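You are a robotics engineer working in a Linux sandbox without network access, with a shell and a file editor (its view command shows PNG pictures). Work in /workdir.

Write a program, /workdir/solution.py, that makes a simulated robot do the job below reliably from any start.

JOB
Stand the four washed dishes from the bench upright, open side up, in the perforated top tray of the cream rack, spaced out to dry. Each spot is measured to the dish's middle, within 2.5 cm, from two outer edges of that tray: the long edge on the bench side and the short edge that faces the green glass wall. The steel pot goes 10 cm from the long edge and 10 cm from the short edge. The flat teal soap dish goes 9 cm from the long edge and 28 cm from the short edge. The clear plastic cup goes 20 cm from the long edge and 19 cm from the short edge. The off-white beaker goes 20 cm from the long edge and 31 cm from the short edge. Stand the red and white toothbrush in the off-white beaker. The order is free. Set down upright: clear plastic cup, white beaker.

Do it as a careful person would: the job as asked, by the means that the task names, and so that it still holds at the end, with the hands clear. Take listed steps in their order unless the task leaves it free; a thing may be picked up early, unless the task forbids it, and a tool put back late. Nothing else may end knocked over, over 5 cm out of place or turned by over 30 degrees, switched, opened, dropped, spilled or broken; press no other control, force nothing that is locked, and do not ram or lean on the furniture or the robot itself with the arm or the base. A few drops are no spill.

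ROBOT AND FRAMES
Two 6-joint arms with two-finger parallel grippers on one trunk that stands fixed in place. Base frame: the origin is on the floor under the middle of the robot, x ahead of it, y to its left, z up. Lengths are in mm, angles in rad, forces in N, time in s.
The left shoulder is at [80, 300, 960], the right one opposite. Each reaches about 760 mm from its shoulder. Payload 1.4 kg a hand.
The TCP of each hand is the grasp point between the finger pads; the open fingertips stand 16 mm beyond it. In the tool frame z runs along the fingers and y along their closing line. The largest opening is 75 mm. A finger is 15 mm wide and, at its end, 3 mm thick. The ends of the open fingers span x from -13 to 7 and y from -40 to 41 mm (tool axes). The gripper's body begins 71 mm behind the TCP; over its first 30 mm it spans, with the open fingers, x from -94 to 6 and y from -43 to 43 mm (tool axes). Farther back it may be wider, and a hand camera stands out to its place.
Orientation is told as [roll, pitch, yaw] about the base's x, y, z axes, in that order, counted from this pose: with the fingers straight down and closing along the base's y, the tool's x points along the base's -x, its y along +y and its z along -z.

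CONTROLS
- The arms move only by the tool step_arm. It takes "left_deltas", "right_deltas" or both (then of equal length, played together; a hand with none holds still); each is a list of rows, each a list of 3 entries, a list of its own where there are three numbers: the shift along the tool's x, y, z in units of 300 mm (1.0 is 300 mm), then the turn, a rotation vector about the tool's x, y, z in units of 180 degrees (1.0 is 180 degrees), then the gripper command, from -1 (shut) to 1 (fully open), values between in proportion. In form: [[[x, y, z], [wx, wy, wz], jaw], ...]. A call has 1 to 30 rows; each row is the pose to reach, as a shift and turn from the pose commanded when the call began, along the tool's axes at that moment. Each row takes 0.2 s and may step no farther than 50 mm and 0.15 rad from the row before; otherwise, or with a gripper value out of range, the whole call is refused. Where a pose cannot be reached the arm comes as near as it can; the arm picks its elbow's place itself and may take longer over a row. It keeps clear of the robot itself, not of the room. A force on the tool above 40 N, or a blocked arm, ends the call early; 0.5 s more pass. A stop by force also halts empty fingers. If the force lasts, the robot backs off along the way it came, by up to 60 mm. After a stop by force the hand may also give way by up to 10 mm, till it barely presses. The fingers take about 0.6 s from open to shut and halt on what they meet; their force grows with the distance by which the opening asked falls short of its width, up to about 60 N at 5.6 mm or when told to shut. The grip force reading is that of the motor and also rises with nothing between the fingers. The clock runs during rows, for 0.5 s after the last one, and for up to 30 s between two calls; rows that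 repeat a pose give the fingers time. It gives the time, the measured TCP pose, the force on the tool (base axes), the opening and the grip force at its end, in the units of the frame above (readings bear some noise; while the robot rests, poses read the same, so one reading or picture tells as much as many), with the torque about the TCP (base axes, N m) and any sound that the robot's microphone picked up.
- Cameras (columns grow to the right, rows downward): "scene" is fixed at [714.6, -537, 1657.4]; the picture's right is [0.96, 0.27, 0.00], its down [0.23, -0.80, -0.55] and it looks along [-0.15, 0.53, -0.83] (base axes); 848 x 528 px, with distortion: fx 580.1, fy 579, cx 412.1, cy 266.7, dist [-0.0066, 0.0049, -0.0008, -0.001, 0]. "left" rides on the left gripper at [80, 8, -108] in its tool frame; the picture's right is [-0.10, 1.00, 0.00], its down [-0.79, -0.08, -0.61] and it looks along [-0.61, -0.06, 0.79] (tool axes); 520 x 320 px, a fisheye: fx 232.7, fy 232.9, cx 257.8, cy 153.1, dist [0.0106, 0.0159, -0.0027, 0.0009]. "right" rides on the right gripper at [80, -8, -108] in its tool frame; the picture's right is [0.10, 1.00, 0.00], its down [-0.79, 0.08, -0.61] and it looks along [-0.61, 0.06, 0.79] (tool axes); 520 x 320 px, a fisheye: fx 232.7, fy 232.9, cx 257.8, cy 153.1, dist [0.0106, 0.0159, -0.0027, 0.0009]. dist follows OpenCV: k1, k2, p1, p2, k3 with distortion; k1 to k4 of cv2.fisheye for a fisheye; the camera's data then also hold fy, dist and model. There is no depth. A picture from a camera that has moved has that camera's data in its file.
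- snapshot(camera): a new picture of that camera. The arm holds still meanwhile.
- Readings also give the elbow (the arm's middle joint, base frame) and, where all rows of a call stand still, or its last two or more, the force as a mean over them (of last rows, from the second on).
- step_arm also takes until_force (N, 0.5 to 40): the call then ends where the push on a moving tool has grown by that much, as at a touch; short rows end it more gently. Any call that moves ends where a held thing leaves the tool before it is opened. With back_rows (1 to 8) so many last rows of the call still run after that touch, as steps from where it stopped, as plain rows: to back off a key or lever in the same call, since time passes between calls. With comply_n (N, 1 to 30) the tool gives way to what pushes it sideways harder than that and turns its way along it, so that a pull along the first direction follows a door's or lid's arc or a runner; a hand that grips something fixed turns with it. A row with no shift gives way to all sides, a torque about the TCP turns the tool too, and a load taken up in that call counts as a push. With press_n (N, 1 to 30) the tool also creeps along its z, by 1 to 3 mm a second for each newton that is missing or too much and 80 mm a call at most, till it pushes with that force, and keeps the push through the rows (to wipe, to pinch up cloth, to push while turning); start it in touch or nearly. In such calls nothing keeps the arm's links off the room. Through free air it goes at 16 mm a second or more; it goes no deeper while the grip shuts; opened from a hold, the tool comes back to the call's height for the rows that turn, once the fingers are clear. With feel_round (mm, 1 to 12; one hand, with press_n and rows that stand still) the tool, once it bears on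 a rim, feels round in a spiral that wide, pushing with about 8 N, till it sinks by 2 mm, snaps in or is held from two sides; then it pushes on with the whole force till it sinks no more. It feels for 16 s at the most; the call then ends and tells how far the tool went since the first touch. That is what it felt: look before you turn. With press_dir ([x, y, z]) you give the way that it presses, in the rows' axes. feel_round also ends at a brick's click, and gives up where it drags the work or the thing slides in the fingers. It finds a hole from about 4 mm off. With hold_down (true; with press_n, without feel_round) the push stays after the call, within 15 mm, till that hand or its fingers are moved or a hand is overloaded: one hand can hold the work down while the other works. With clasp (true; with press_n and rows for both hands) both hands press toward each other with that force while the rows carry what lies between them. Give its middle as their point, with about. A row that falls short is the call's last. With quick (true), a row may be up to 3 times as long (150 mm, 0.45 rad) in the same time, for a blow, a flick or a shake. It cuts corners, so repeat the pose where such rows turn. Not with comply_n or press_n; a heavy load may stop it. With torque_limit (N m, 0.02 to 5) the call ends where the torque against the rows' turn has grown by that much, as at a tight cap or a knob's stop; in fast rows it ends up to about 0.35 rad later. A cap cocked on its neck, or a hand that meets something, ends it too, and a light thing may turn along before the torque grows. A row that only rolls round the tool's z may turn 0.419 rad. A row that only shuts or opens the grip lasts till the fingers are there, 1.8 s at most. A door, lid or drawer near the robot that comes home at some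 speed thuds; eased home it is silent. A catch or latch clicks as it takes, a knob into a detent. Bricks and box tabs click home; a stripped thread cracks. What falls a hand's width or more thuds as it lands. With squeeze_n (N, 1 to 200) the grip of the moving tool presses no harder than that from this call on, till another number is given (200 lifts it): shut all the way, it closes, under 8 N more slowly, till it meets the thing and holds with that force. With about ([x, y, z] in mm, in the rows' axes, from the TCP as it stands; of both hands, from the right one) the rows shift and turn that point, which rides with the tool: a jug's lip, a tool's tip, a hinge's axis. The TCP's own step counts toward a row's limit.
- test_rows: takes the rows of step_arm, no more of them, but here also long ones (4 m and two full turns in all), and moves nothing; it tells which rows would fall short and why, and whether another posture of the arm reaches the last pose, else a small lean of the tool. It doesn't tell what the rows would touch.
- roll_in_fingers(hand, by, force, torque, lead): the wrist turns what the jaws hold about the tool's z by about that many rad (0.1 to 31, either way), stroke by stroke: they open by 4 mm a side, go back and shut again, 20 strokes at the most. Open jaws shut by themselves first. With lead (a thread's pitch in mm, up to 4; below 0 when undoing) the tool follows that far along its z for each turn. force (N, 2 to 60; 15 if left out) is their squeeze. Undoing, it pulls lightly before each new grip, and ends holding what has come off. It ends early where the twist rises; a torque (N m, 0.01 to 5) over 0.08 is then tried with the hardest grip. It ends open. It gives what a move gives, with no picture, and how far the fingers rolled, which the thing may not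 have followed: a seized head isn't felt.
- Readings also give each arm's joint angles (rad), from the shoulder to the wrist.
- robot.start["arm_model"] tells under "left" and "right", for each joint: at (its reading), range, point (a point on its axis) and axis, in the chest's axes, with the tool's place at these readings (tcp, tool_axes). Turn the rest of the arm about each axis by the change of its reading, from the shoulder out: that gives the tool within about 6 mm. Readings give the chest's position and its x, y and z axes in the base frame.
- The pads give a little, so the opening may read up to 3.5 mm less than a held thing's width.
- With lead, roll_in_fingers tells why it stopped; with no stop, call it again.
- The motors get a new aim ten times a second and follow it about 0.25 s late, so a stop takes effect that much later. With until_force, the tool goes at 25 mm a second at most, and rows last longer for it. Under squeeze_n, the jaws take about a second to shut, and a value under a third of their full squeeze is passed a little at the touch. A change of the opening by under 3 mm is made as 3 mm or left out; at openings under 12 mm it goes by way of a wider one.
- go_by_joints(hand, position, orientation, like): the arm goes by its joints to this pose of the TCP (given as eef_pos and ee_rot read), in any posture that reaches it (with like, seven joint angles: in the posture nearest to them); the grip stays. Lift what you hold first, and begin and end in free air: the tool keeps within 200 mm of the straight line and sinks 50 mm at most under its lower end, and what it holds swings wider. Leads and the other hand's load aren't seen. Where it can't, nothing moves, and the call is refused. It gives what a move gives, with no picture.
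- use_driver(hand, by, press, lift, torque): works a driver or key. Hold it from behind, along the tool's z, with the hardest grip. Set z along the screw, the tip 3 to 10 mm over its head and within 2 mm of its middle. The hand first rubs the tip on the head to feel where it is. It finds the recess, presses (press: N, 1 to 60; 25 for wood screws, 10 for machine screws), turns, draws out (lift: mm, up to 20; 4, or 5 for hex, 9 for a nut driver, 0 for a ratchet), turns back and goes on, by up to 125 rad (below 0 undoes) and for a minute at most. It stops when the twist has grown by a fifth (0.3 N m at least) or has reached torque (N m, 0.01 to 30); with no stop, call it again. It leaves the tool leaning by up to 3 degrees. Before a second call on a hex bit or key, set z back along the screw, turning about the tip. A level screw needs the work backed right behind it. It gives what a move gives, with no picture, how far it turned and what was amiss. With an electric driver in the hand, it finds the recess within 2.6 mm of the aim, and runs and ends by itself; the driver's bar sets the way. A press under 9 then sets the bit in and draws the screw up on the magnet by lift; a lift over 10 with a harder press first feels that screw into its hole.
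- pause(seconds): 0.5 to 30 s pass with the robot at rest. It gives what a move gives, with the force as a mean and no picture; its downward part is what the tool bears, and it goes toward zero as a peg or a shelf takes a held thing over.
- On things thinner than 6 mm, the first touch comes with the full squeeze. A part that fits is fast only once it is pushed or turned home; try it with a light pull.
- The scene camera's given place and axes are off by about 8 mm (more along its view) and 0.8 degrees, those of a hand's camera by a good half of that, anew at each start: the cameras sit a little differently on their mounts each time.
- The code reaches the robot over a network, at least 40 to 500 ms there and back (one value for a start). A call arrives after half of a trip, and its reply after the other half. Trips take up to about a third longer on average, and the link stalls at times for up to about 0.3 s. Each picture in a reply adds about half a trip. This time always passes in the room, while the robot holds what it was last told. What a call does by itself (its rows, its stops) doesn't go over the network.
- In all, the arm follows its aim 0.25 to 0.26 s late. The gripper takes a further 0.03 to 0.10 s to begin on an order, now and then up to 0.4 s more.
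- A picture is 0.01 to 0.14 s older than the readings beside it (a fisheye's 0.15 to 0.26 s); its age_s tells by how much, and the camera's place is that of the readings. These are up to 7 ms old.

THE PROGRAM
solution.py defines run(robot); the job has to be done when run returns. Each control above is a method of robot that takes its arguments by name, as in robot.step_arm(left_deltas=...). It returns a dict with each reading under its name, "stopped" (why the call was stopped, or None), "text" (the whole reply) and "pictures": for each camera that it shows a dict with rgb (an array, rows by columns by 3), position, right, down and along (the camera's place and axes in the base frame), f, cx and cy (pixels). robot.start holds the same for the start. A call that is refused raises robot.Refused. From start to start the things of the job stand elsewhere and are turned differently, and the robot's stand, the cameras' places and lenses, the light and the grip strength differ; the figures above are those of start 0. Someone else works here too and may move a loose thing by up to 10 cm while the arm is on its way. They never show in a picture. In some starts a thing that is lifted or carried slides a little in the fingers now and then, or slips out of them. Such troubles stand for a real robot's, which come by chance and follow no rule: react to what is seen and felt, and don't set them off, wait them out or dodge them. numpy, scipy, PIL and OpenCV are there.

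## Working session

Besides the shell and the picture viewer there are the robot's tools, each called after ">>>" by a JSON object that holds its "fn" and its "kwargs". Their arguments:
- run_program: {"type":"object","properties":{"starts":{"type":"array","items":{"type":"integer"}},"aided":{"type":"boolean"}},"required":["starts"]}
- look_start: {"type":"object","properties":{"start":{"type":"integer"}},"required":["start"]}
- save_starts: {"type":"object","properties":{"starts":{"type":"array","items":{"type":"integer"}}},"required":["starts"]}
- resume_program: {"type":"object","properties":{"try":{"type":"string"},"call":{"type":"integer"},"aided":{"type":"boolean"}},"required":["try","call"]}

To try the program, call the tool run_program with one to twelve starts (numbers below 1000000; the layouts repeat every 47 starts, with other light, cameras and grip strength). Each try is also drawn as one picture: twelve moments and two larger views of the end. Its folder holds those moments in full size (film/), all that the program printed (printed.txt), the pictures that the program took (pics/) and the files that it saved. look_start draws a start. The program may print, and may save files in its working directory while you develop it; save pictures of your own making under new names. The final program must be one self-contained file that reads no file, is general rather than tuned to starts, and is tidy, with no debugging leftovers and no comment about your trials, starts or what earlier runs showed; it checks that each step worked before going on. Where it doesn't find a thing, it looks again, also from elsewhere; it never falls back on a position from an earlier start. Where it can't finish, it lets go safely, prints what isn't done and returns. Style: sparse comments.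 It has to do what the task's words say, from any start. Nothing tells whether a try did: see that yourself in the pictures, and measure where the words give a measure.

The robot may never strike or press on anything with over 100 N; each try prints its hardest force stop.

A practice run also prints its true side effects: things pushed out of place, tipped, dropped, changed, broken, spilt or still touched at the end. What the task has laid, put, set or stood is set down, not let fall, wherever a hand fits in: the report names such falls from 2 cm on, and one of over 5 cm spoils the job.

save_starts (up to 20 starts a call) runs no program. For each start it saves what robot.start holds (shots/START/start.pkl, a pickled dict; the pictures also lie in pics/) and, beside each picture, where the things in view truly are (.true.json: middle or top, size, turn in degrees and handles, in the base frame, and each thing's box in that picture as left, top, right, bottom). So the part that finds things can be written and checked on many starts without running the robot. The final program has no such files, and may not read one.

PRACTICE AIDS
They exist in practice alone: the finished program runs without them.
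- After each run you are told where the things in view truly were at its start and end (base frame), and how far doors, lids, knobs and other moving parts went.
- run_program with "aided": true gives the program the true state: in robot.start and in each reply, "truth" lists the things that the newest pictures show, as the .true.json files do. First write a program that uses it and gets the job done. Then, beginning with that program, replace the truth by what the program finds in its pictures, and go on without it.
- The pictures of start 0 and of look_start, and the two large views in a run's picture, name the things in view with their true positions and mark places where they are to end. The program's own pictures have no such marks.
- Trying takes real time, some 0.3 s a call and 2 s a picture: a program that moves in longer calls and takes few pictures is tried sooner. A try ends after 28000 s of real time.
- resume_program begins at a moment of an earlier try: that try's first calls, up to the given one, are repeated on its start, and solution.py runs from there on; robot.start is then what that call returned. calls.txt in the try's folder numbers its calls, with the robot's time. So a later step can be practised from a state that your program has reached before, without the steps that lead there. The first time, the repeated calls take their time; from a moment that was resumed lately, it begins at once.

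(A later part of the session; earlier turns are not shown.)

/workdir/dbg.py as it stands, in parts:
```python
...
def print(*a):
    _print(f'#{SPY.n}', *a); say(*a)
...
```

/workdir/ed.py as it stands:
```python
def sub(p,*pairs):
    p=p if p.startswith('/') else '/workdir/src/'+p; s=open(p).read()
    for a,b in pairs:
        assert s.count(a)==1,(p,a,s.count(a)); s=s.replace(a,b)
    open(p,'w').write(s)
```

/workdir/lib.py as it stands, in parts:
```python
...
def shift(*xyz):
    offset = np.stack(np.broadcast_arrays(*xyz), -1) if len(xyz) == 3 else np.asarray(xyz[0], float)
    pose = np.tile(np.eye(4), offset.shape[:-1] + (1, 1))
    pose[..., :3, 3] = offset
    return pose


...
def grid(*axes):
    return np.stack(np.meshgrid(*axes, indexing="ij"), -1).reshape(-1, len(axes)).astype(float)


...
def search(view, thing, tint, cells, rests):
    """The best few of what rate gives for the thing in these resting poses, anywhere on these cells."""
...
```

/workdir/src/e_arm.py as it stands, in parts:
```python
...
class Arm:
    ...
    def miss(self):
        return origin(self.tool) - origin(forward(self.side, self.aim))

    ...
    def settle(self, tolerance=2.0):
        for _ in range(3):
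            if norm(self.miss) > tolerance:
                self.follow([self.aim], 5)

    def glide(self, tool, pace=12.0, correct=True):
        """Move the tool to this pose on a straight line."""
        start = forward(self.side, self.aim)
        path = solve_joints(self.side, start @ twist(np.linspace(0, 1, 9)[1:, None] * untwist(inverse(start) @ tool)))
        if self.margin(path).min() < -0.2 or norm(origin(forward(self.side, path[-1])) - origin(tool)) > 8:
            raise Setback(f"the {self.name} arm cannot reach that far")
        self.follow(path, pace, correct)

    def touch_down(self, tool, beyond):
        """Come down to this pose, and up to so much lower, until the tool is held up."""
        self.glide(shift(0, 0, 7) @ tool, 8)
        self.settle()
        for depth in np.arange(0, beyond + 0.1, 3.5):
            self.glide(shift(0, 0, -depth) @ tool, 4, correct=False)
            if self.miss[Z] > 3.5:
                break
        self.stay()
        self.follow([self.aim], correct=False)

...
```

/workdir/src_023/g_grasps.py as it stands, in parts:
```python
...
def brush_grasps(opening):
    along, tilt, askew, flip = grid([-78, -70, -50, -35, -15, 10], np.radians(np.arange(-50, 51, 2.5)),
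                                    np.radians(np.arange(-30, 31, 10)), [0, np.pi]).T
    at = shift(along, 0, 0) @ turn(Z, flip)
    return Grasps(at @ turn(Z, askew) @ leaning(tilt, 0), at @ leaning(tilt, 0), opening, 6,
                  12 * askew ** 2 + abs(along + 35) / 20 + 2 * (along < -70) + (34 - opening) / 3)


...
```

```bash
cd /workdir && sed -n 168,206p src/b_camera.py; sed -n 1,50p src/c_things.py; cat dbg.py; cat verb.py; cat build.py; cat ed.py
```

```text
    def support(step):
        """The lattice repeats, so its outermost rows have to tell which hole is which."""
        pose = shift(*step * HOLE_PITCH, 0) @ start @ twist(change)
        floor = on_floor(HOLES)
        at_rim = floor + (origin(pose) - floor) * (RIM_Z - TRAY_Z) / pose[Z, 3]
        visible = view.at(pose).sees(floor) & (abs(at_rim[:, :2]) < TRAY_HALF - 8).all(1)
        hit = np.array([tuple(hole) in found for hole in HOLES - step])
        return hit.sum() - 0.6 * (visible & ~hit).sum(), pose

    steps = [np.array(step) for step in itertools.product(range(-5, 6), repeat=2) if sum(step) % 2 == 0]
    votes, pose = max(map(support, steps), key=lambda result: result[0])
    return (pose, votes) if votes > 60 else None


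def find_tray(view):
    """The tray's pose: its x points across the long edge to the bench, its y away from the green wall."""
    area = shift(430, 0, TRAY_Z)
    spots = dark_spots(view, area, 430)[:, :2]
    links = spots[:, None] - spots
    neighbours = abs(norm(links) - 1.41 * HOLE_PITCH) < 1.3
    inner = neighbours.sum(1) >= 4
    if inner.sum() < 20:
        return None
    links = links[inner][neighbours[inner]]
    yaw = np.angle(-np.exp(4j * np.arctan2(links[:, 1], links[:, 0])).sum()) / 4
    middle = area @ shift(*np.median(spots[inner], 0), 0)
    fits = []
    for quarter in (-1, 0, 1):
        guess = middle @ turn(Z, yaw + quarter * np.pi / 2)
        fit = register(view, guess) if guess[:2, X] @ origin(guess)[:2] > 0 else None
        if fit:
            fits.append(fit)
    if not fits:
        return None
    seen = view.pose @ inverse(max(fits, key=lambda fit: fit[1])[0])
    ray = origin(seen) - origin(view.pose)
    return shift(origin(seen) + ray * (TRAY_Z - seen[Z, 3]) / ray[Z]) @ turn(Z, heading(seen))


# ---------------------------------------------------------------- the things

RUN = 4


class Tub:
    """An open vessel. Its plan is a rectangle (half sides: core) grown by a radius; its origin is under its middle."""

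    shading = 1.0

    def __init__(self, name, height, top, foot, lip, spot, tint, squeeze, core=(0, 0), tinted=(0.3, 0.7)):
        self.name, self.height, self.top, self.foot, self.lip = name, height, top, foot, lip
        self.spot, self.tint, self.squeeze, self.core = spot, tint, squeeze, np.array(core, float)
        self.is_round = not any(core)
        self.flare = np.arctan2(top - foot, height)
        self.anchor = np.array([0, 0, height / 2])
        self.size = top + norm(self.core)
        self.body = np.vstack([self.ring(12, share * self.radius(z), z)[0] for share in tinted
                               for z in (0.3 * height, 0.75 * height)])
        shell = [self.ring(24, self.radius(z) - 3, z)[0] for z in np.linspace(3, height - 3, 2 + int(height > 30))]
        self.balls = np.c_[np.vstack(shell), np.full(24 * len(shell), 3.0)]
        self.rests = turn(Z, np.radians([0] if self.is_round else np.arange(0, 180, 9)))
        on_its_side = shift(-height / 2, 0, foot) @ turn(Y, np.pi / 2 - self.flare)
        self.tipped = turn(Z, np.radians(np.arange(0, 360, 12))) @ on_its_side if height > self.size else []

    def radius(self, z):
        return self.foot + (self.top - self.foot) * np.clip(z / self.height, 0, 1)

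    def ring(self, count, radius, z):
        """Points round the vessel and the outward directions there."""
        angle = (np.arange(count) + 0.5) * 2 * np.pi / count
        far = np.stack([np.cos(angle), np.sin(angle)], -1) * (self.core + self.top) * 1.1
        core = np.clip(far, -self.core, self.core)
        outward = (far - core) / norm(far - core)[:, None]
        return np.c_[core + radius * outward, np.full(count, z)], np.c_[outward, np.zeros(count)]

    def outline(self, eye):
        """Runs of points on the edges seen from the eye, and their directions, in the vessel's frame."""
        rim, outward = (part.reshape(-1, RUN, 3) for part in self.ring(64, self.top, self.height))
        foot = self.ring(64, self.foot, 1.0)[0].reshape(-1, RUN, 3)
        facing = ((eye - rim) * (outward - [0, 0, np.tan(self.flare)])).sum((1, 2)) > 0
        along = np.cross([0, 0, 1], outward)
        if not self.is_round:
            near = ((eye - rim) * outward).sum((1, 2)) > 0
            outer = np.where(near[:, None, None], rim - [0, 0, 4], rim - [0, 0, 1.5])
            return np.vstack([outer, rim - self.lip * outward - [0, 0, 1]]), np.vstack([along, along])
        into, under = eye[Z] > self.height, eye[Z] < 0
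        points = [(rim - into * facing[:, None, None] * self.lip * outward)[facing | into], foot[facing | under]]
        directions = [along[facing | into], along[facing | under]]
        grazing = self.foot + eye[Z] * np.tan(self.flare)


# ================= DEBUG
import pickle, time, traceback
np.set_printoptions(precision=1, suppress=True, linewidth=200)
LOG = []
SEEN = {}; STATE = {}
class Spy:
    def __init__(s, r): s.r = r; s.start = r.start; s.Refused = r.Refused; s.n = 0; s.pics = 0; s.note(r.start)
    def note(s, out):
        for t in out.get('truth') or []: SEEN[t['name'].split()[-1]] = t
    def __getattr__(s, k):
        def f(**kw):
            out = getattr(s.r, k)(**kw); s.n += 1; s.note(out)
            LOG.append((s.n, k, kw, {a: b for a, b in out.items() if a != 'arm_model'}))
            if k == 'snapshot' and 'JOB' in globals(): STATE[s.n] = {KEYS[t]: p for t, p in JOB.things.items() if t in KEYS}
            if out.get('stopped'): print('STOPPED', out['stopped'])
            extra = [l for l in out['text'].split('\n') if l and not l.startswith(('time_s', 'left', 'right', 'chest'))]
            if extra and k != 'snapshot': say('TEXT', extra[:3])
            return out
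        return f
def wrap(owner, name, after):
    get = (lambda: globals()[name]) if owner is None else (lambda: getattr(owner, name))
    inner = get()
    def f(*a, **k):
        t = time.time(); r = inner(*a, **k); after(r, time.time() - t, *a, **k); return r
    if owner is None: globals()[name] = f
    else: setattr(owner, name, f)
def d6(p): e = untwist(p); return np.r_[e[:3], np.degrees(e[3:])]
def miss(arm): return arm.miss
KEYS = {POT: 'pot', DISH: 'dish', CUP: 'cup', BEAKER: 'beaker', BRUSH: 'toothbrush'}
def versus(thing, pose):
    t = SEEN.get(KEYS[thing]); tr = SEEN.get('tray')
    if not t or not tr: return ''
    true = shift(tr['top']) @ turn(Z, np.radians(tr['yaw'] + 90))
    mid = [0, 3, 5.] if thing is BRUSH else [0, 0, thing.height / 2]
    return f"err {apply(inverse(JOB.tray) @ pose, np.array([mid]))[0] - apply(inverse(true), np.array([t['centre']], float))[0]} tilt {t['tilt']}/{np.degrees(np.arccos(min(1, abs(pose[2, 0 if thing is BRUSH else 2])))):.0f}"
OUT = open('dbg.txt', 'w'); _print = print
def print(*a):
    _print(f'#{SPY.n}', *a); say(*a)
def say(*a): _print(f'#{SPY.n}', *a, file=OUT, flush=True)
VERBOSE = globals().get('VERBOSE', 1)
def _send(r, t, arm, aims, *a, **k):
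    if VERBOSE > 1: say('   send', len(aims), 'miss', miss(arm), 'F', arm.reading[arm.name + '_wrist_force'], 'gap', arm.gap)
wrap(Arm, 'send', _send)
wrap(Arm, 'touch_down', lambda r, t, arm, tool, b: say('down', origin(arm.tool) - origin(tool)))
wrap(Arm, 'grip', lambda r, t, arm, o, *a, **k: say('grip', o, 'gap', arm.gap, 'F', arm.reading[arm.name + '_finger_force'], 'miss', miss(arm)))
def _fit(r, t, views, thing, pose, spread, tint=None, **k):
    if thing in KEYS and views[0].fisheye and tint is None:
        say('fit', len(views), thing.name, f'q {r[1]:.2f} seen {r[2]:.0f} ev {r[3]:.1f}', 'moved', d6(inverse(pose) @ r[0]), versus(thing, r[0]))
        FITS.append((SPY.n - 1, KEYS[thing], [v.pose for v in views], pose, tuple(r), views[0].tool))
FITS = []
wrap(None, 'fit', _fit)
wrap(None, 'choose_grasp', lambda r, t, arms, thing, tray, things, failed: say('PLAN', thing.name, r and (r.arm.name, f'firm {r.firm} open {r.opening} place {best_place(r, r.held, tray, things)[0]:.1f} tilt {np.degrees(np.arccos(-(things[thing] @ r.arrival)[2, 2])):.0f} askew {norm(d6(r.held @ r.arrival)[3:]):.0f}', origin(r.arrival).round().tolist())))
wrap(Job, 'calibrate', lambda r, t, job: say('CAL', f'{t:.0f}s', origin(job.tray), np.degrees(heading(job.tray)).round(1), SEEN.get('tray'), [(np.degrees(a.errors[:6]), a.errors[6:9] * 1000, a.errors[9:12]) for a in job.arms]))
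wrap(Job, 'survey', lambda r, t, job, *a, **k: say('SURVEY', [(KEYS[th], origin(inverse(job.tray) @ p).round().tolist(), versus(th, p)) for th, p in job.things.items() if th in KEYS]))
def _unch(r, t, a, b, pts):
    if r < 0.7: say('unchanged', round(r, 2), origin(inverse(JOB.tray) @ shift(pts.mean(0))).round().tolist())
wrap(None, 'unchanged', _unch)
wrap(Job, 'locate', lambda r, t, job, view, thing, stayed: (r is None or 0 < stayed[0] < .35 or view.fisheye) and say('locate', thing.name, 'hand' if view.fisheye else '', f'stayed {stayed[0]:.2f}', r is not None))
def _init(r, t, job, robot):
    global JOB; JOB = job
wrap(Job, '__init__', _init)
_run = run
def run(robot):
    global SPY
    SPY = Spy(robot); t = time.time()
    try:
        _run(SPY)
    except Exception:
        print(traceback.format_exc())
    print(f'time {time.time() - t:.0f} cpu {time.process_time():.0f}')
    pickle.dump(dict(log=LOG, state=STATE, mounts=[a.given_mount for a in JOB.arms], fits=FITS, tray=JOB.tray, scene=JOB.scene.pose, errors=[a.errors for a in JOB.arms], start=dict(robot.start)), open('log.pkl', 'wb'))
VERBOSE = 2
import glob,sys
def source(extra=()):
    return ''.join(open(f).read() for f in sorted(glob.glob('/workdir/src/*.py'))+list(extra))
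if __name__=='__main__':
    open('/workdir/lib.py','w').write(source())
    open('/workdir/solution.py','w').write(source(sys.argv[1:]).rstrip()+'\n')
def sub(p,*pairs):
    p=p if p.startswith('/') else '/workdir/src/'+p; s=open(p).read()
    for a,b in pairs:
        assert s.count(a)==1,(p,a,s.count(a)); s=s.replace(a,b)
    open(p,'w').write(s)
```

```bash
cd /workdir && cat t_b6.py | head -70; cat t_find.py; cat t_surv.py | head -60; cat logs.py
```

```text
from logs import *
import sys,time
np.set_printoptions(precision=1,suppress=True,linewidth=200)
I=pickle.load(open('brushviews.pkl','rb')); AX=BRUSH.axis_z
def views(it,pose):
    h=View(it['hand']); h.pose=it['hpose']; h.clear=it['hclear']
    s=View(it['scene']); s.pose=it['spose']; s.clear=it['sclear']
    oth={KEY[k]:p for k,p in it['state'].items() if k!='toothbrush'}
    return [v.facing(apply(pose,BRUSH.anchor[None])[0],it['tray'],oth) for v in (h,s)]
def err(it,p):
    e=(apply(p,np.array([[0,3.5,AX]]))[0]-it['centre'])@p[:3,:3]
    return np.r_[e,np.degrees(np.arccos(-p[2,0]))-it['truth']['tilt']]
def draw(v,rgb,p,half=(60,80),sc=2,at=-45):
    im=cv2.resize(rgb[...,::-1],None,fx=sc,fy=sc,interpolation=cv2.INTER_CUBIC)
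    for pts in (BRUSH.heads[0],BRUSH.band):
        px=(v.project(apply(p,pts))+.5)*sc-.5
        cv2.polylines(im,[cv2.convexHull(px.round().astype(np.int32))],True,(0,255,0),1)
    u=(v.project(apply(p,np.array([[87.5,0,AX]])))[0]+.5)*sc-.5; cv2.circle(im,tuple(u.round().astype(int).tolist()),3,(255,0,0),1)
    c=v.project(apply(p,np.array([[at,0,AX]])))[0]
    return cv2.getRectSubPix(im,(2*half[0]*sc,2*half[1]*sc),tuple((c*sc).tolist()))
def held_items():
    nominal=None
    for it in I:
        if not it['held']: nominal=None; continue
        if nominal is None: nominal=inverse(it['tool'])@it['guess']
        yield it,nominal
if __name__=='__main__':
  E=[]; ims=[]; lab=[]
  if sys.argv[1]=='held':
    spread=np.array(eval(sys.argv[2]))
    for it,nom in held_items():
        p=it['tool']@nom; vs=views(it,p); t=time.time()
        near,far=(fit(vs,BRUSH,p,k*spread,pivot=it['tool']) for k in (1,2.5)); f=far if far.evidence>near.evidence+2 else near
        h=fit(vs[:1],BRUSH,p,spread,pivot=it['tool'])
        E.append(np.r_[err(it,f.pose),err(it,h.pose)])
        print(it['run'][9:],it['n'],f"gap {it['gap']:.0f}",E[-1][:4],E[-1][4:],'nom',err(it,p),f'q {f.quality:.2f} seen {f.seen:.0f} ev {near.evidence:.1f} {far.evidence:.1f} {time.time()-t:.1f}s',flush=True)
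        ims.append(np.hstack([draw(vs[0],it['hand']['rgb'],f.pose,(45,75)),draw(vs[1],it['scene']['rgb'],f.pose,(45,75),at=0)])); lab.append(f"{it['run'][9:]}#{it['n']}")
  else:
    for it in I:
        if it['held']: continue
        p=it['guess']; vs=views(it,p); sp=on_ground(BRUSH,p,3.5,eval(sys.argv[2]))
        f=fit(vs,BRUSH,p,sp); h=fit(vs[:1],BRUSH,p,sp); gone=fit(vs,BRUSH,p@shift(10,30,0),sp)
        E.append(np.r_[err(it,f.pose),err(it,h.pose)])
        print(it['run'][9:],it['n'],E[-1][:3],E[-1][4:7],'guess',err(it,p)[:3],f'q {f.quality:.2f} {h.quality:.2f} seen {f.seen:.0f} {h.seen:.0f} gone {gone.quality:.2f} {gone.seen:.0f}',flush=True)
        ims.append(np.hstack([draw(vs[0],it['hand']['rgb'],f.pose,(45,75)),draw(vs[1],it['scene']['rgb'],f.pose,(45,75),at=0)])); lab.append(f"{it['run'][9:]}#{it['n']}")
  E=np.array(E); print('mean',E.mean(0),'\nmedabs',np.median(abs(E),0),'\n90',np.percentile(abs(E),90,axis=0),'\nmax',abs(E).max(0))
  pickle.dump((ims,lab),open(f'v/{sys.argv[1]}.pkl','wb'))
from t_surv import *
def job_for(v,tr):
    j=Job.__new__(Job); j.tray=tr; j.things={}; j.missing=list(THINGS); j.doubts=[]; j.lost=set(); return j
REC=[]
_s=lib_sightings=None
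import lib
inner=lib.sightings
def spy(view,thing,tray,tipped):
    r=inner(view,thing,tray,tipped); REC.append((thing,r)); return r
lib.sightings=spy
if __name__=='__main__':
  R=collections.defaultdict(list); t0=time.time()
  for s in eval(sys.argv[1]):
    (s,v,tr,T),=prep([s]); v.changed=0; j=job_for(v,tr); REC.clear(); j.find(v)
    for th,r in REC:
        k=[a for a in KEY if KEY[a] is th][0]; c=np.array(T[k]['centre']); vis=v.sees(apply(truth(T,k),th.balls[:,:3])).mean()
        good=max([m for m,q in r if norm(mid(th,q)-c)<8]+[0]); bad=max([m for m,q in r if norm(mid(th,q)-c)>=8]+[0]); far=max([m for m,q in r if norm(mid(th,q)-c)>=60]+[0])
        if vis>.8: R[k,'true'].append((good,s)); R[k,'lead'].append((good-bad,s))
        elif bad>max(good,FOUND): print('hidden & false',s,k,round(vis,2),round(good,2),round(bad,2))
        R[k,'far'].append((-far,s))
  for key in sorted(R):
    a=sorted(R[key]); print(*key,len(a),f'median {a[len(a)//2][0]:.2f}',' '.join(f'{m:.2f}({n})' for m,n in a[:5]))
  print(time.time()-t0)
from t_surv0 import *
import os
from t_dims import prep,truth
def cases():
    if os.path.exists('/tmp/surv.pkl'): return pickle.load(open('/tmp/surv.pkl','rb'))
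    out=[]
    for run in sorted(glob.glob('runs/011_*')):
        g=Log(run[5:]); ns=[n for n in g.calls if g.cam(n)=='scene']
        for n in ns[-3::2]: out.append((run[14:]+f'#{n}',g.view(n),g.tray,{k:true_pose(g,n,k)+(g.centre(n,k),) for k in KEY},g.rgb(n)))
    for s,v,tr,T in prep(range(20,50)): out.append((f's{s}',v,tr,{k:(truth(T,k),90 if k=='toothbrush' else 0,True,np.array(T[k]['centre'])) for k in KEY},load(s)[0]['pictures']['scene']['rgb']))
    pickle.dump(out,open('/tmp/surv.pkl','wb')); return out
def mid(th,p): return apply(p,np.array([[0,3,5.] if th is BRUSH else [0,0,th.height/2]]))[0]
if __name__=='__main__':
  R=collections.defaultdict(list); T=collections.Counter()
  for name,v,tr,tt,rgb in cases()[eval(sys.argv[1])]:
    for k in ('dish','beaker','pot','toothbrush','cup'):
        th=KEY[k]; p,tilt,ok,c=tt[k]; vis=v.sees(apply(p,th.balls[:,:3])).mean()
        tb=tint_map(v,th,tr@BENCH_CELLS); tt2=np.maximum(tb,tint_map(v,th,tr@TRAY_CELLS)); best=None
        for g,cells,tint in (('bench',BENCH_CELLS,tb),('tray',TRAY_CELLS,tt2)):
            for kind,rests in (('up',th.rests),('tip',th.tipped)):
                if not len(rests): continue
                t=time.time(); r=search(v,th,tint,tr@cells,rests); T[k,g,kind]+=time.time()-t
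                good=[m for m,q in r if norm(mid(th,q)-c)<12 and (kind=='tip')==(th is not BRUSH and tilt>45)]
                here=(g=='tray')==(p[2,3]>810) and (kind=='tip')==(th is not BRUSH and tilt>45) and (th is not BRUSH or tilt>80) and c[2]>790
                if here and vis>.8: R[k,g,kind,'true'].append((max(good+[0]),name))
                R[k,g,kind,'near'].append((max([m for m,q in r if m not in good and norm(mid(th,q)-c)<50]+[0]),name))
                R[k,g,kind,'false'].append((max([m for m,q in r if norm(mid(th,q)-c)>=50]+[0]),name))
        if th is BRUSH and tt['beaker'][1]<10:
            m,q=standing_brush(v,tb,tt['beaker'][0]); R[k,'in','','true' if tilt<40 else 'false'].append((m,name))
            if tilt<40: print(name,'standing',mid(th,q)-c,round(m,2))
        elif ok and th is not BRUSH: v=v.at(v.pose).hide_thing(th,p)
    v.edge_maps.clear()
  for key in sorted(R):
    a=sorted(R[key],reverse=key[3]!='true'); print(*key,len(a),f'median {a[len(a)//2][0]:.2f}',' '.join(f'{m:.2f}({n})' for m,n in a[:4]), f'{T[key[:3]]/len(R[key[:3]+("false",)]):.1f}s' if key[3]=='false' else '')
from t_id import *
from t_dims import KEY
import glob,re
def truej(side,q,e):
    if len(e)==15: return q+joint_errors(side,q,e)
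    t=q
    for _ in range(6): t=t+q-readings(side,t,e)
    return t
NEW=pickle.load(open('newcal.pkl','rb'))
class Log:
    def __init__(s,run,new=True):
        s.run=run; s.L=L=pickle.load(open(f'runs/{run}/log.pkl','rb')); s.tray=L['tray']; s.calls={n:(k,kw,r) for n,k,kw,r in L['log']}
        m=re.search(r'CAL \d+s \[([^\]]*)\] (\S+)',open(f'runs/{run}/dbg.txt').read())
        if m:
            t=shift(np.array(m[1].split(),float))@turn(Z,np.radians(float(m[2])))
            if norm(origin(t)-origin(s.tray))>.3: s.tray=t
        s.G=np.eye(4)
        if new and run in NEW: t,L['errors']=NEW[run]; s.G=t@inverse(s.tray); s.tray=t; L['scene']=s.G@L['scene']
        s.truths={}; seen={}; s.reads={}; last=L['start']
        for t in L['start'].get('truth') or []: seen[t['name'].split()[-1]]=t
        for n,k,kw,r in L['log']:
            for t in r.get('truth') or []: seen[t['name'].split()[-1]]=t
            if 'left_eef_pos' in r: last=r
            s.truths[n]=dict(seen); s.reads[n]=last
    def rgb(s,n): k,kw,r=s.calls[n]; return r['pictures'][kw['camera']]['rgb']
    def cam(s,n): return s.calls[n][1].get('camera')
    def view(s,n):
        h=s.cam(n); v=View(s.calls[n][2]['pictures'][h]); r=s.reads[n]
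        if h=='scene':
            v.pose=s.L['scene']
            for i,(a,side) in enumerate((('left',1),('right',-1))):
                q=solve_joints(side,pose_of(r,a)); v.hide(arm_balls(side,truej(side,q,s.L['errors'][i]),r[a+'_finger_gap'],True),8)
            return v
        i=int(h=='right'); side=1-2*i; e=s.L['errors'][i]; m=s.L['mounts'][i]
        q=solve_joints(side,v.pose@inverse(m)); v.tool=forward(side,truej(side,q,e)); v.pose=v.tool@m@twist(e[9:15]); v.gap=r[h+'_finger_gap']
        return v.hide(placed(v.tool,hand_balls(side,v.gap,camera=False)),.5)
    def gauge(s,n):
        tr=s.truths[1]['tray']; return s.tray@inverse(shift(tr['top'])@turn(Z,np.radians(tr['yaw']+90)))
    def centre(s,n,k): return apply(s.gauge(n),np.array([s.truths[n][k]['centre']],float))[0]
    def fits(s): return s.L['fits']
def overlay(v,rgb,items,half=None,sc=2,dim=True):
    im=cv2.resize(rgb[...,::-1],None,fx=sc,fy=sc,interpolation=cv2.INTER_CUBIC); pts=[]
    if dim:
        m=cv2.resize(v.clear,None,fx=sc,fy=sc,interpolation=0); im[cv2.morphologyEx(m,cv2.MORPH_GRADIENT,np.ones((2,2),np.uint8))>0]=(255,128,0)
    for (th,p),c in zip(items,[(0,255,0),(255,0,255),(0,255,255),(0,0,255),(255,255,0)]):
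        P=v.project(apply(p,th.outline(origin(inverse(p)@v.pose))[0].reshape(-1,3))); pts.append(P)
        for u in P: cv2.circle(im,tuple(((u+.5)*sc-.5).round().astype(int).tolist()),1,c,-1)
    if half: c=np.clip((pts[0].min(0)+pts[0].max(0))/2,half,np.array(rgb.shape[1::-1])-half); return cv2.getRectSubPix(im,(int(2*half[0]*sc),int(2*half[1]*sc)),tuple((c*sc).tolist()))
    return im
def showfits(specs,cols=3,half=(110,100),sc=2):
    ims=[];lab=[]
    for run,n,*j in specs:
        g=Log(run); f=[f for f in g.fits() if f[0]==n][j[0] if j else 0]; ims.append(overlay(g.view(n),g.rgb(n),[(KEY[f[1]],f[4][0])],half,sc)); lab.append(f'{run[9:]}#{n} q{f[4][1]:.2f}')
    cv2.imwrite('v/a.png',sheet(ims,cols,labels=lab))
```

```bash
cd /workdir && python3 build.py verb.py dbg.py && (python3 t_b6.py bench 2 | tail -50) 
```

```text
1052 120 [-2.2  0.6 -0.4] [-2.8  1.1 -1.5] guess [-0.2 -0.5 -0.3] q 0.71 0.74 seen 24 13 gone 0.19 23
1052 123 [-0.3 -1.8 -0.9] [ 0.3 -2.3 -0.3] guess [1.1 1.1 1. ] q 0.80 0.76 seen 21 11 gone 0.18 21
1414 131 [-3.1  0.3 -0.3] [-1.7  0.2 -0.8] guess [-0.7  0.3 -0.3] q 0.73 0.69 seen 21 10 gone 0.10 22
1414 134 [-0.5 -0.7  0.9] [-0.5 -1.   0.9] guess [1.4 1.  2.4] q 0.70 0.63 seen 14 7 gone -0.70 6
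1466 133 [ 0.1 -0.7 -1.7] [-2.5 -0.4 -2. ] guess [ 1.8 -0.1 -0.3] q 0.72 0.71 seen 17 9 gone 0.12 17
1466 136 [ 1.8 -2.2 -1.4] [ 3.4 -2.8  0.5] guess [1.9 1.1 0.6] q 0.76 0.59 seen 13 6 gone 0.13 9
1525 128 [-3.   0.8 -0.8] [-2.3  0.4 -0.9] guess [-1.1  1.3 -0.3] q 0.74 0.70 seen 23 9 gone 0.09 23
1525 131 [-1.7 -0.5  2.1] [-0.1 -2.   1. ] guess [ 1.1 -0.3  2.4] q 0.72 0.61 seen 18 6 gone -0.74 7
1623 127 [-1.   1.   0.8] [-0.2  1.3  0. ] guess [-0.2 -0.4 -0.3] q 0.76 0.67 seen 24 9 gone 0.11 24
1623 130 [ 0.4 -0.5  0.6] [-0.1 -1.3  1.5] guess [2.5 1.4 4. ] q 0.73 0.53 seen 17 6 gone -0.34 18
1673 121 [-1.8  0.9 -0.3] [-1.8  1.1 -0.3] guess [-0.9  1.2 -0.3] q 0.71 0.65 seen 22 7 gone -0.03 22
1673 124 [-0.8  0.9  2. ] [1.  2.4 2.6] guess [1.9 1.4 3.9] q 0.73 0.50 seen 19 5 gone -0.46 10
1723 142 [-3.   0.7 -0.6] [-2.5  0.7 -0.9] guess [-0.9  0.6 -0.3] q 0.79 0.76 seen 23 13 gone 0.23 23
1723 145 [-2.2  2.3 -1. ] [-3.8  4.3 -0.4] guess [1.3 1.2 1.7] q 0.74 0.77 seen 21 13 gone 0.28 19
1772 159 [-0.7  0.1 -1.6] [-1.3  0.5 -2. ] guess [ 0.9 -0.1 -0.3] q 0.73 0.72 seen 27 16 gone 0.25 26
1772 162 [ 0.5 -2.1 -2.2] [-0.9 -2.5 -1.3] guess [1.9 0.5 0.7] q 0.81 0.79 seen 30 20 gone 0.37 28
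1828 130 [-3.7  1.1 -0.9] [-2.4  1.2 -2.2] guess [-1.5  0.7 -0.3] q 0.68 0.64 seen 28 16 gone 0.14 28
1828 133 [-1.6  3.  -3.5] [-0.2  3.8 -4. ] guess [-0.7  0.7 -1.3] q 0.68 0.69 seen 28 20 gone 0.23 27
1879 142 [-1.3  0.2 -0.3] [-0.5 -0.1 -1.3] guess [ 1.2  1.3 -0.3] q 0.70 0.73 seen 27 16 gone 0.25 25
1879 145 [-0.5  2.7 -1.1] [-2.4  3.2  0.3] guess [3.1 0.1 3.1] q 0.79 0.80 seen 26 20 gone 0.43 22
2360 123 [-2.3  1.7  1.9] [ 0.5  3.  -0.1] guess [-1.8  0.8 -0.3] q 0.65 0.70 seen 30 16 gone 0.15 29
2360 126 [-2.4  1.1  2.8] [-1.1  1.4  1.9] guess [0.  5.8 2.7] q 0.79 0.77 seen 32 19 gone 0.25 31
2411 123 [-2.9  0.7 -0.2] [-2.5  1.  -1.2] guess [-0.8 -0.1 -0.3] q 0.75 0.74 seen 22 12 gone 0.20 21
2411 126 [-2.2 -0.3 -0.7] [-2.6 -0.4 -0.5] guess [1.  1.2 1.9] q 0.80 0.74 seen 21 13 gone 0.22 21
2459 130 [-2.9  0.1 -1. ] [-2.7  0.3 -1.4] guess [-0.4  0.4 -0.3] q 0.77 0.67 seen 17 8 gone 0.11 18
2459 133 [ 0.1 -0.7 -0.5] [-0.2 -2.  -0.1] guess [1.4 0.5 1.2] q 0.68 0.63 seen 12 6 gone -0.48 8
2507 124 [-0.9  0.  -1.8] [-2.4  0.5 -1.7] guess [ 0.7  0.  -0.3] q 0.76 0.75 seen 26 14 gone 0.21 26
2507 127 [-0.6 -0.9 -2.5] [-1.9 -0.9 -1.9] guess [ 2.3 -0.3  0.9] q 0.82 0.76 seen 24 14 gone 0.20 25
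2557 128 [-1.4  1.  -1.5] [-2.7  0.8 -1.4] guess [ 0.4 -0.6 -0.3] q 0.70 0.68 seen 19 9 gone 0.15 18
2557 131 [ 0.2 -0.2  0.4] [ 0.5 -1.2 -0.5] guess [1.6 1.8 1.1] q 0.57 0.35 seen 8 2 gone -0.64 4
2557 148 [-2.2  0.3 -0.5] [-1.6 -0.  -1.5] guess [ 0.7 -0.6 -0.3] q 0.71 0.70 seen 20 10 gone 0.17 20
2557 151 [-1.5 -0.6 -0.8] [-1.6 -1.3 -1.4] guess [1.7 0.6 0.7] q 0.65 0.63 seen 15 8 gone -0.66 5
2605 130 [-2.2  1.1 -0.4] [-1.3  1.7 -1.1] guess [-0.4  0.  -0.3] q 0.72 0.61 seen 16 7 gone 0.03 16
2605 133 [-1.1 -0.  -0.7] [-0.6 -0.4 -0.8] guess [0.6 1.2 0.6] q 0.71 0.45 seen 7 2 gone -0.49 6
2654 135 [-1.2  0.6  0.9] [ 0.9  0.8 -0.4] guess [-1.8  0.8 -0.3] q 0.63 0.62 seen 22 12 gone 0.13 21
2654 138 [-3.2 -0.2  1.3] [-2.3 -1.1  1.6] guess [ 1.2 -0.2  4.9] q 0.69 0.64 seen 23 16 gone 0.23 24
2654 159 [-3.   7.2  0. ] [-1.9  7.2 -0.6] guess [-1.4  5.1 -0.3] q 0.73 0.74 seen 22 14 gone 0.10 24
2654 162 [-3.2  5.9  2.9] [-1.8  4.5  1.9] guess [2.5 6.  4.4] q 0.65 0.67 seen 21 13 gone -0.68 5
2654 242 [-0.9  0.   0.4] [ 2.  -0.6 -1. ] guess [-2.5  0.2 -2.3] q 0.63 0.61 seen 20 11 gone 0.14 20
2654 245 [0.9 1.  3.1] [ 1.8 -5.   3.4] guess [ 2.  -2.4  4.4] q 0.56 0.59 seen 21 13 gone 0.14 20
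2705 128 [-1.   0.8  0.2] [-0.5  2.1 -0.7] guess [-0.2  0.1 -0.3] q 0.67 0.32 seen 11 1 gone -0.14 11
2705 131 [-0.7  1.2  1.7] [0.5 0.8 1.8] guess [0.6 1.8 1.9] q 0.75 0.35 seen 10 1 gone -0.03 10
2753 138 [-1.9  0.6  0.1] [-1.5  1.2 -0.8] guess [-0.3  0.2 -0.3] q 0.76 0.62 seen 22 6 gone -0.02 23
2753 141 [-0.6  0.2  0.3] [ 1.6 -0.4  1.8] guess [1.8 2.1 2.7] q 0.75 0.51 seen 14 4 gone -0.45 11
2802 136 [-1.2  1.2 -0.3] [-1.   1.2 -0.9] guess [ 0.1  0.3 -0.3] q 0.66 0.59 seen 15 4 gone -0.10 15
2802 139 [-1.4  0.2 -0.1] [-0.1 -1.6 -0.8] guess [0.  1.2 0.1] q 0.64 0.41 seen 10 2 gone -0.49 10
mean [-1.3  0.6 -0.2  0.  -0.9  0.5 -0.4  0. ] 
medabs [1.3 0.7 0.9 0.  1.4 1.2 1.  0. ] 
90 [3.  2.2 2.1 0.  2.6 3.2 2.  0. ] 
max [3.7 7.2 3.5 0.  3.8 7.2 4.  0. ]
```

```bash
cd /workdir && cp -r src src_024pre && python3 - <<'EOF'
from ed import sub
sub('g_grasps.py',
("grid([-78, -70, -50, -35, -15, 10]","grid([-78, -70, -40, -28, -15, 10]"),
("abs(along + 35) / 20 + 2 * (along < -70)","abs(along + 30) / 20 + 3 * (along < -60) + 2 * (along < -70)"))
sub('e_arm.py',
('''        self.glide(shift(0, 0, 7) @ tool, 8)
        self.settle()
        for depth in np.arange(0, beyond + 0.1, 3.5):
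            self.glide(shift(0, 0, -depth) @ tool, 4, correct=False)
            if self.miss[Z] > 3.5:
                break
''','''        self.glide(shift(0, 0, 7) @ tool, 8)
        if self.miss[Z] < 8:
            self.settle()
            for depth in np.arange(0, beyond + 0.1, 3.5):
                self.glide(shift(0, 0, -depth) @ tool, 4, correct=False)
                if self.miss[Z] > 3.5:
                    break
'''))
EOF
grep -h "send" -B0 runs/023_*/dbg.txt | head -3; python3 - <<'EOF'
import glob,re,numpy as np
# miss z right after the glide to +7 in touch_down: look at the sends before each 'down'
for f in sorted(glob.glob('/workdir/runs/023_*/dbg.txt')):
    L=open(f).read().split('\n'); out=[]
    for i,l in enumerate(L):
        if ' down ' in l:
            j=i-1; s=[]
            while 'send' in L[j]: m=re.search(r'send (\d+) miss \[([^\]]*)\]',L[j]); s.append((int(m[1]),float(m[2].split()[2]))); j-=1
            out.append(s[::-1])
    print(f[-22:-8]); 
    for s in out: print('   ',s)
EOF
```

```text
#1    send 4 miss [ 0.5  0.4 -2.3] F [1.0, -0.3, -0.8] gap 74.9
#2    send 4 miss [-1.7 -0.8  0.2] F [6.5, -0.5, 3.0] gap 74.9
#3    send 6 miss [-1.2 -0.1  0.4] F [4.8, 2.1, 4.0] gap 74.9
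/023_start2360
    [(2, 2.4), (6, 0.9), (1, -4.1), (1, -2.8), (1, 0.9), (4, 1.6), (1, 4.9), (1, 0.2)]
    [(2, -0.3), (6, 0.2), (2, 2.1), (1, 4.7), (1, 0.6)]
    [(1, 1.5), (6, 0.8), (2, 1.5), (1, 3.8), (1, 0.7)]
    [(2, -0.0), (1, -0.7), (2, 0.1), (1, -1.1), (1, 2.0), (1, -0.4)]
    [(2, 1.1), (6, 0.1), (1, -3.5), (1, -3.4), (1, -0.5), (4, 0.4), (1, 2.4), (1, 5.7), (1, 0.5)]
    [(1, -1.5), (6, 1.0), (1, -1.8), (3, -1.3), (1, 1.0), (1, 3.4), (1, 6.6), (1, 0.4)]
/023_start2411
    [(2, 1.3), (6, -0.3), (2, 5.3), (1, -0.3)]
    [(2, 0.3), (6, -0.8), (2, 0.9), (1, 4.0), (1, 0.0)]
    [(2, 1.1), (6, 1.3), (2, 2.3), (1, 5.9), (1, 0.2)]
    [(2, -2.8), (2, -3.2), (1, -2.0), (1, -5.2), (2, -4.6), (4, -2.0), (2, 1.0), (2, 4.1), (1, 0.2)]
    [(1, -0.1), (1, -0.6), (8, 2.7), (5, -0.8), (2, -1.1), (1, 0.7), (1, 4.0), (1, 0.1)]
    [(2, 1.9), (6, -0.2), (2, -0.2), (1, 2.5), (1, 5.8), (1, 0.3)]
/023_start2459
    [(1, 3.5), (6, 0.6), (2, 1.8), (1, 4.3), (1, 0.1)]
    [(1, 0.5), (6, -0.4), (1, -4.1), (2, -1.5), (4, 0.2), (1, 3.7), (1, 0.2)]
    [(1, 1.6), (6, 2.8), (1, 0.2), (1, -2.3), (1, -2.3), (3, -0.5), (1, 2.5), (1, 5.9), (1, 0.3)]
    [(2, -1.5), (2, 1.0), (3, 2.9), (1, 0.7), (1, 4.4), (1, -0.0)]
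    [(1, 5.6), (2, 1.1), (8, 1.4), (5, -0.7), (2, -0.8), (1, 1.4), (1, 4.6), (1, 0.3)]
    [(1, 2.3), (6, 0.2), (2, 4.6), (1, 0.5)]
/023_start2507
    [(1, 2.1), (6, 0.8), (2, 1.4), (1, 3.7), (1, 0.4)]
    [(1, 0.3), (6, 0.6), (2, 1.2), (1, 4.5), (1, 0.0)]
    [(1, 0.5), (6, 1.3), (1, -0.9), (2, 0.2), (1, 3.5), (1, 0.1)]
    [(2, 0.7), (2, 0.7), (3, -2.2), (1, 0.8), (1, 4.0), (1, 0.8)]
    [(1, 1.9), (1, 2.2), (1, 2.5), (1, 0.1), (8, 2.3), (5, -0.2), (2, 0.1), (1, 2.5), (1, 5.7), (1, 0.1)]
    [(2, 1.9), (6, 0.2), (2, 1.2), (1, 1.8), (1, 4.2), (1, -0.1)]
/023_start2557
    [(1, -3.3), (6, 1.8), (2, 2.0), (1, 3.6), (1, -0.0)]
    [(2, -0.5), (6, -1.4), (1, -1.8), (1, -1.7), (1, -0.9), (3, 1.0), (1, 3.7), (1, 0.2)]
    [(1, 0.1), (6, -0.2), (2, 2.3), (1, 5.8), (1, 0.4)]
    [(2, -4.2), (2, -4.4), (1, -6.6), (2, -9.0), (2, -2.6), (4, 5.3), (1, 7.1)]
    [(2, -2.3), (2, -3.0), (1, -2.8), (1, 0.3), (4, -2.4), (2, 0.4), (2, 3.4), (1, 1.0)]
    [(2, 1.4), (1, 1.2), (9, -0.7), (5, 1.4), (1, -0.8), (3, -1.5), (1, -0.9), (1, 2.1), (1, 5.4), (1, 0.5)]
    [(2, 2.0), (6, 2.3), (1, 0.3), (2, 0.6), (1, 0.9), (1, 4.3), (1, 0.0)]
/023_start2605
    [(1, -0.4), (6, -1.9), (1, -3.3), (1, -3.1), (1, -1.8), (4, 2.0), (2, 4.7), (1, 0.4)]
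    [(2, 0.8), (6, 0.5), (1, -1.0), (3, 0.6), (1, 4.2), (1, 0.1)]
    [(1, 0.0), (6, 2.0), (1, -1.9), (1, -1.8), (1, -0.3), (4, 2.0), (1, 5.8), (1, 0.2)]
    [(2, -3.7), (2, -4.2), (1, -2.4), (1, -3.4), (1, -7.2), (4, -3.3), (2, 0.1), (2, 2.9), (1, 0.7)]
    [(1, 0.3), (1, 0.3), (9, -0.3), (5, -1.7), (1, -2.6), (1, -1.1), (3, -1.0), (1, -0.5), (1, 2.8), (1, 6.0), (1, 0.2)]
    [(2, 3.8), (6, 5.4), (2, -0.7), (2, 4.2), (1, 0.3)]
/023_start2654
    [(1, 0.5), (6, 0.3), (2, 0.3), (1, 2.6), (1, 5.5), (1, 0.5)]
    [(1, 1.2), (7, -0.4), (2, 0.5), (1, 3.5), (1, 6.6), (1, 0.4)]
    [(2, 2.9), (6, 1.0), (1, -1.9), (1, -1.6), (3, 0.5), (1, 3.5), (1, 0.1)]
    [(2, 0.5), (1, -0.6), (1, 0.8), (3, -2.0), (1, 1.3), (1, 4.5), (1, 0.2)]
    [(2, -0.7), (1, 0.1), (3, -2.2), (2, 1.0), (1, 4.4), (1, 0.5)]
    [(1, -0.2), (4, 4.2), (1, 4.0), (1, 3.6), (1, 3.4), (2, 10.8), (1, 1.2)]
    [(1, -0.1), (6, 1.2), (1, -0.9), (2, 1.6), (1, 4.8), (1, 0.5)]
    [(2, -0.6), (1, 0.9), (1, 1.0), (1, 0.4), (2, -3.0), (1, 0.3), (1, 3.2), (1, 0.5)]
    [(8, 0.7), (9, 2.6), (5, 0.5), (2, 2.7), (1, 5.4), (1, 0.4)]
    [(3, 1.9), (6, 0.3), (2, -0.3), (1, 1.9), (1, 4.3), (1, 0.2)]
/023_start2705
    [(1, 2.8), (6, 1.7), (1, 0.3), (2, 0.5), (1, 3.4), (1, 6.7), (1, 0.3)]
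    [(1, -0.1), (6, 0.5), (2, 0.5), (1, 3.0), (1, 6.2), (1, 0.2)]
    [(1, 1.6), (6, 0.9), (2, 0.6), (1, 2.7), (1, 5.9), (1, 0.4)]
    [(2, -0.6), (2, 1.9), (1, -1.4), (3, -2.7), (1, 0.7), (1, 3.2), (1, 0.5)]
    [(1, 1.8), (1, 1.3), (9, 1.0), (5, 0.3), (2, 1.1), (1, 0.1), (1, 2.8), (1, 5.7), (1, 0.6)]
    [(1, 0.7), (6, 3.0), (1, -1.5), (2, 3.6), (1, 0.1)]
/023_start2753
    [(1, -0.0), (7, 2.2), (1, -2.2), (1, -1.7), (3, 0.8), (1, 3.6), (1, 0.2)]
    [(1, -1.1), (6, 0.8), (2, 0.8), (1, 4.1), (1, 0.3)]
    [(1, 2.7), (6, 0.3), (2, 0.8), (1, 3.9), (1, 0.1)]
    [(2, -0.9), (2, -0.5), (3, -1.9), (1, 0.1), (1, 3.5), (1, 0.2)]
    [(2, 2.6), (1, -2.1), (1, -2.7), (1, -2.0), (9, -0.9), (5, -0.7), (2, -0.4), (1, 0.8), (1, 4.0), (1, 0.2)]
    [(1, 2.5), (6, 1.3), (2, 1.3), (1, 1.2), (1, 3.4), (1, 6.1), (1, -0.0)]
/023_start2802
    [(2, -2.3), (6, 0.2), (2, 2.7), (1, 5.1), (1, -0.2)]
    [(1, 4.7), (6, -1.4), (2, -0.0), (1, 1.7), (1, 5.1), (1, 0.2)]
    [(2, 0.9), (6, 2.6), (1, -1.8), (2, 0.3), (1, 3.2), (1, 6.1), (1, 0.5)]
    [(2, -1.0), (2, 2.2), (1, -2.0), (3, 2.1), (1, 0.2), (1, 3.4), (1, -0.4)]
    [(1, 0.2), (9, 1.8), (5, -0.0), (2, 0.8), (1, 0.1), (1, 3.2), (1, 6.6), (1, 0.2)]
    [(2, 4.0), (6, 4.4), (1, -2.2), (1, -1.3), (3, 1.3), (1, 2.1), (1, 5.3), (1, 0.2)]
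```

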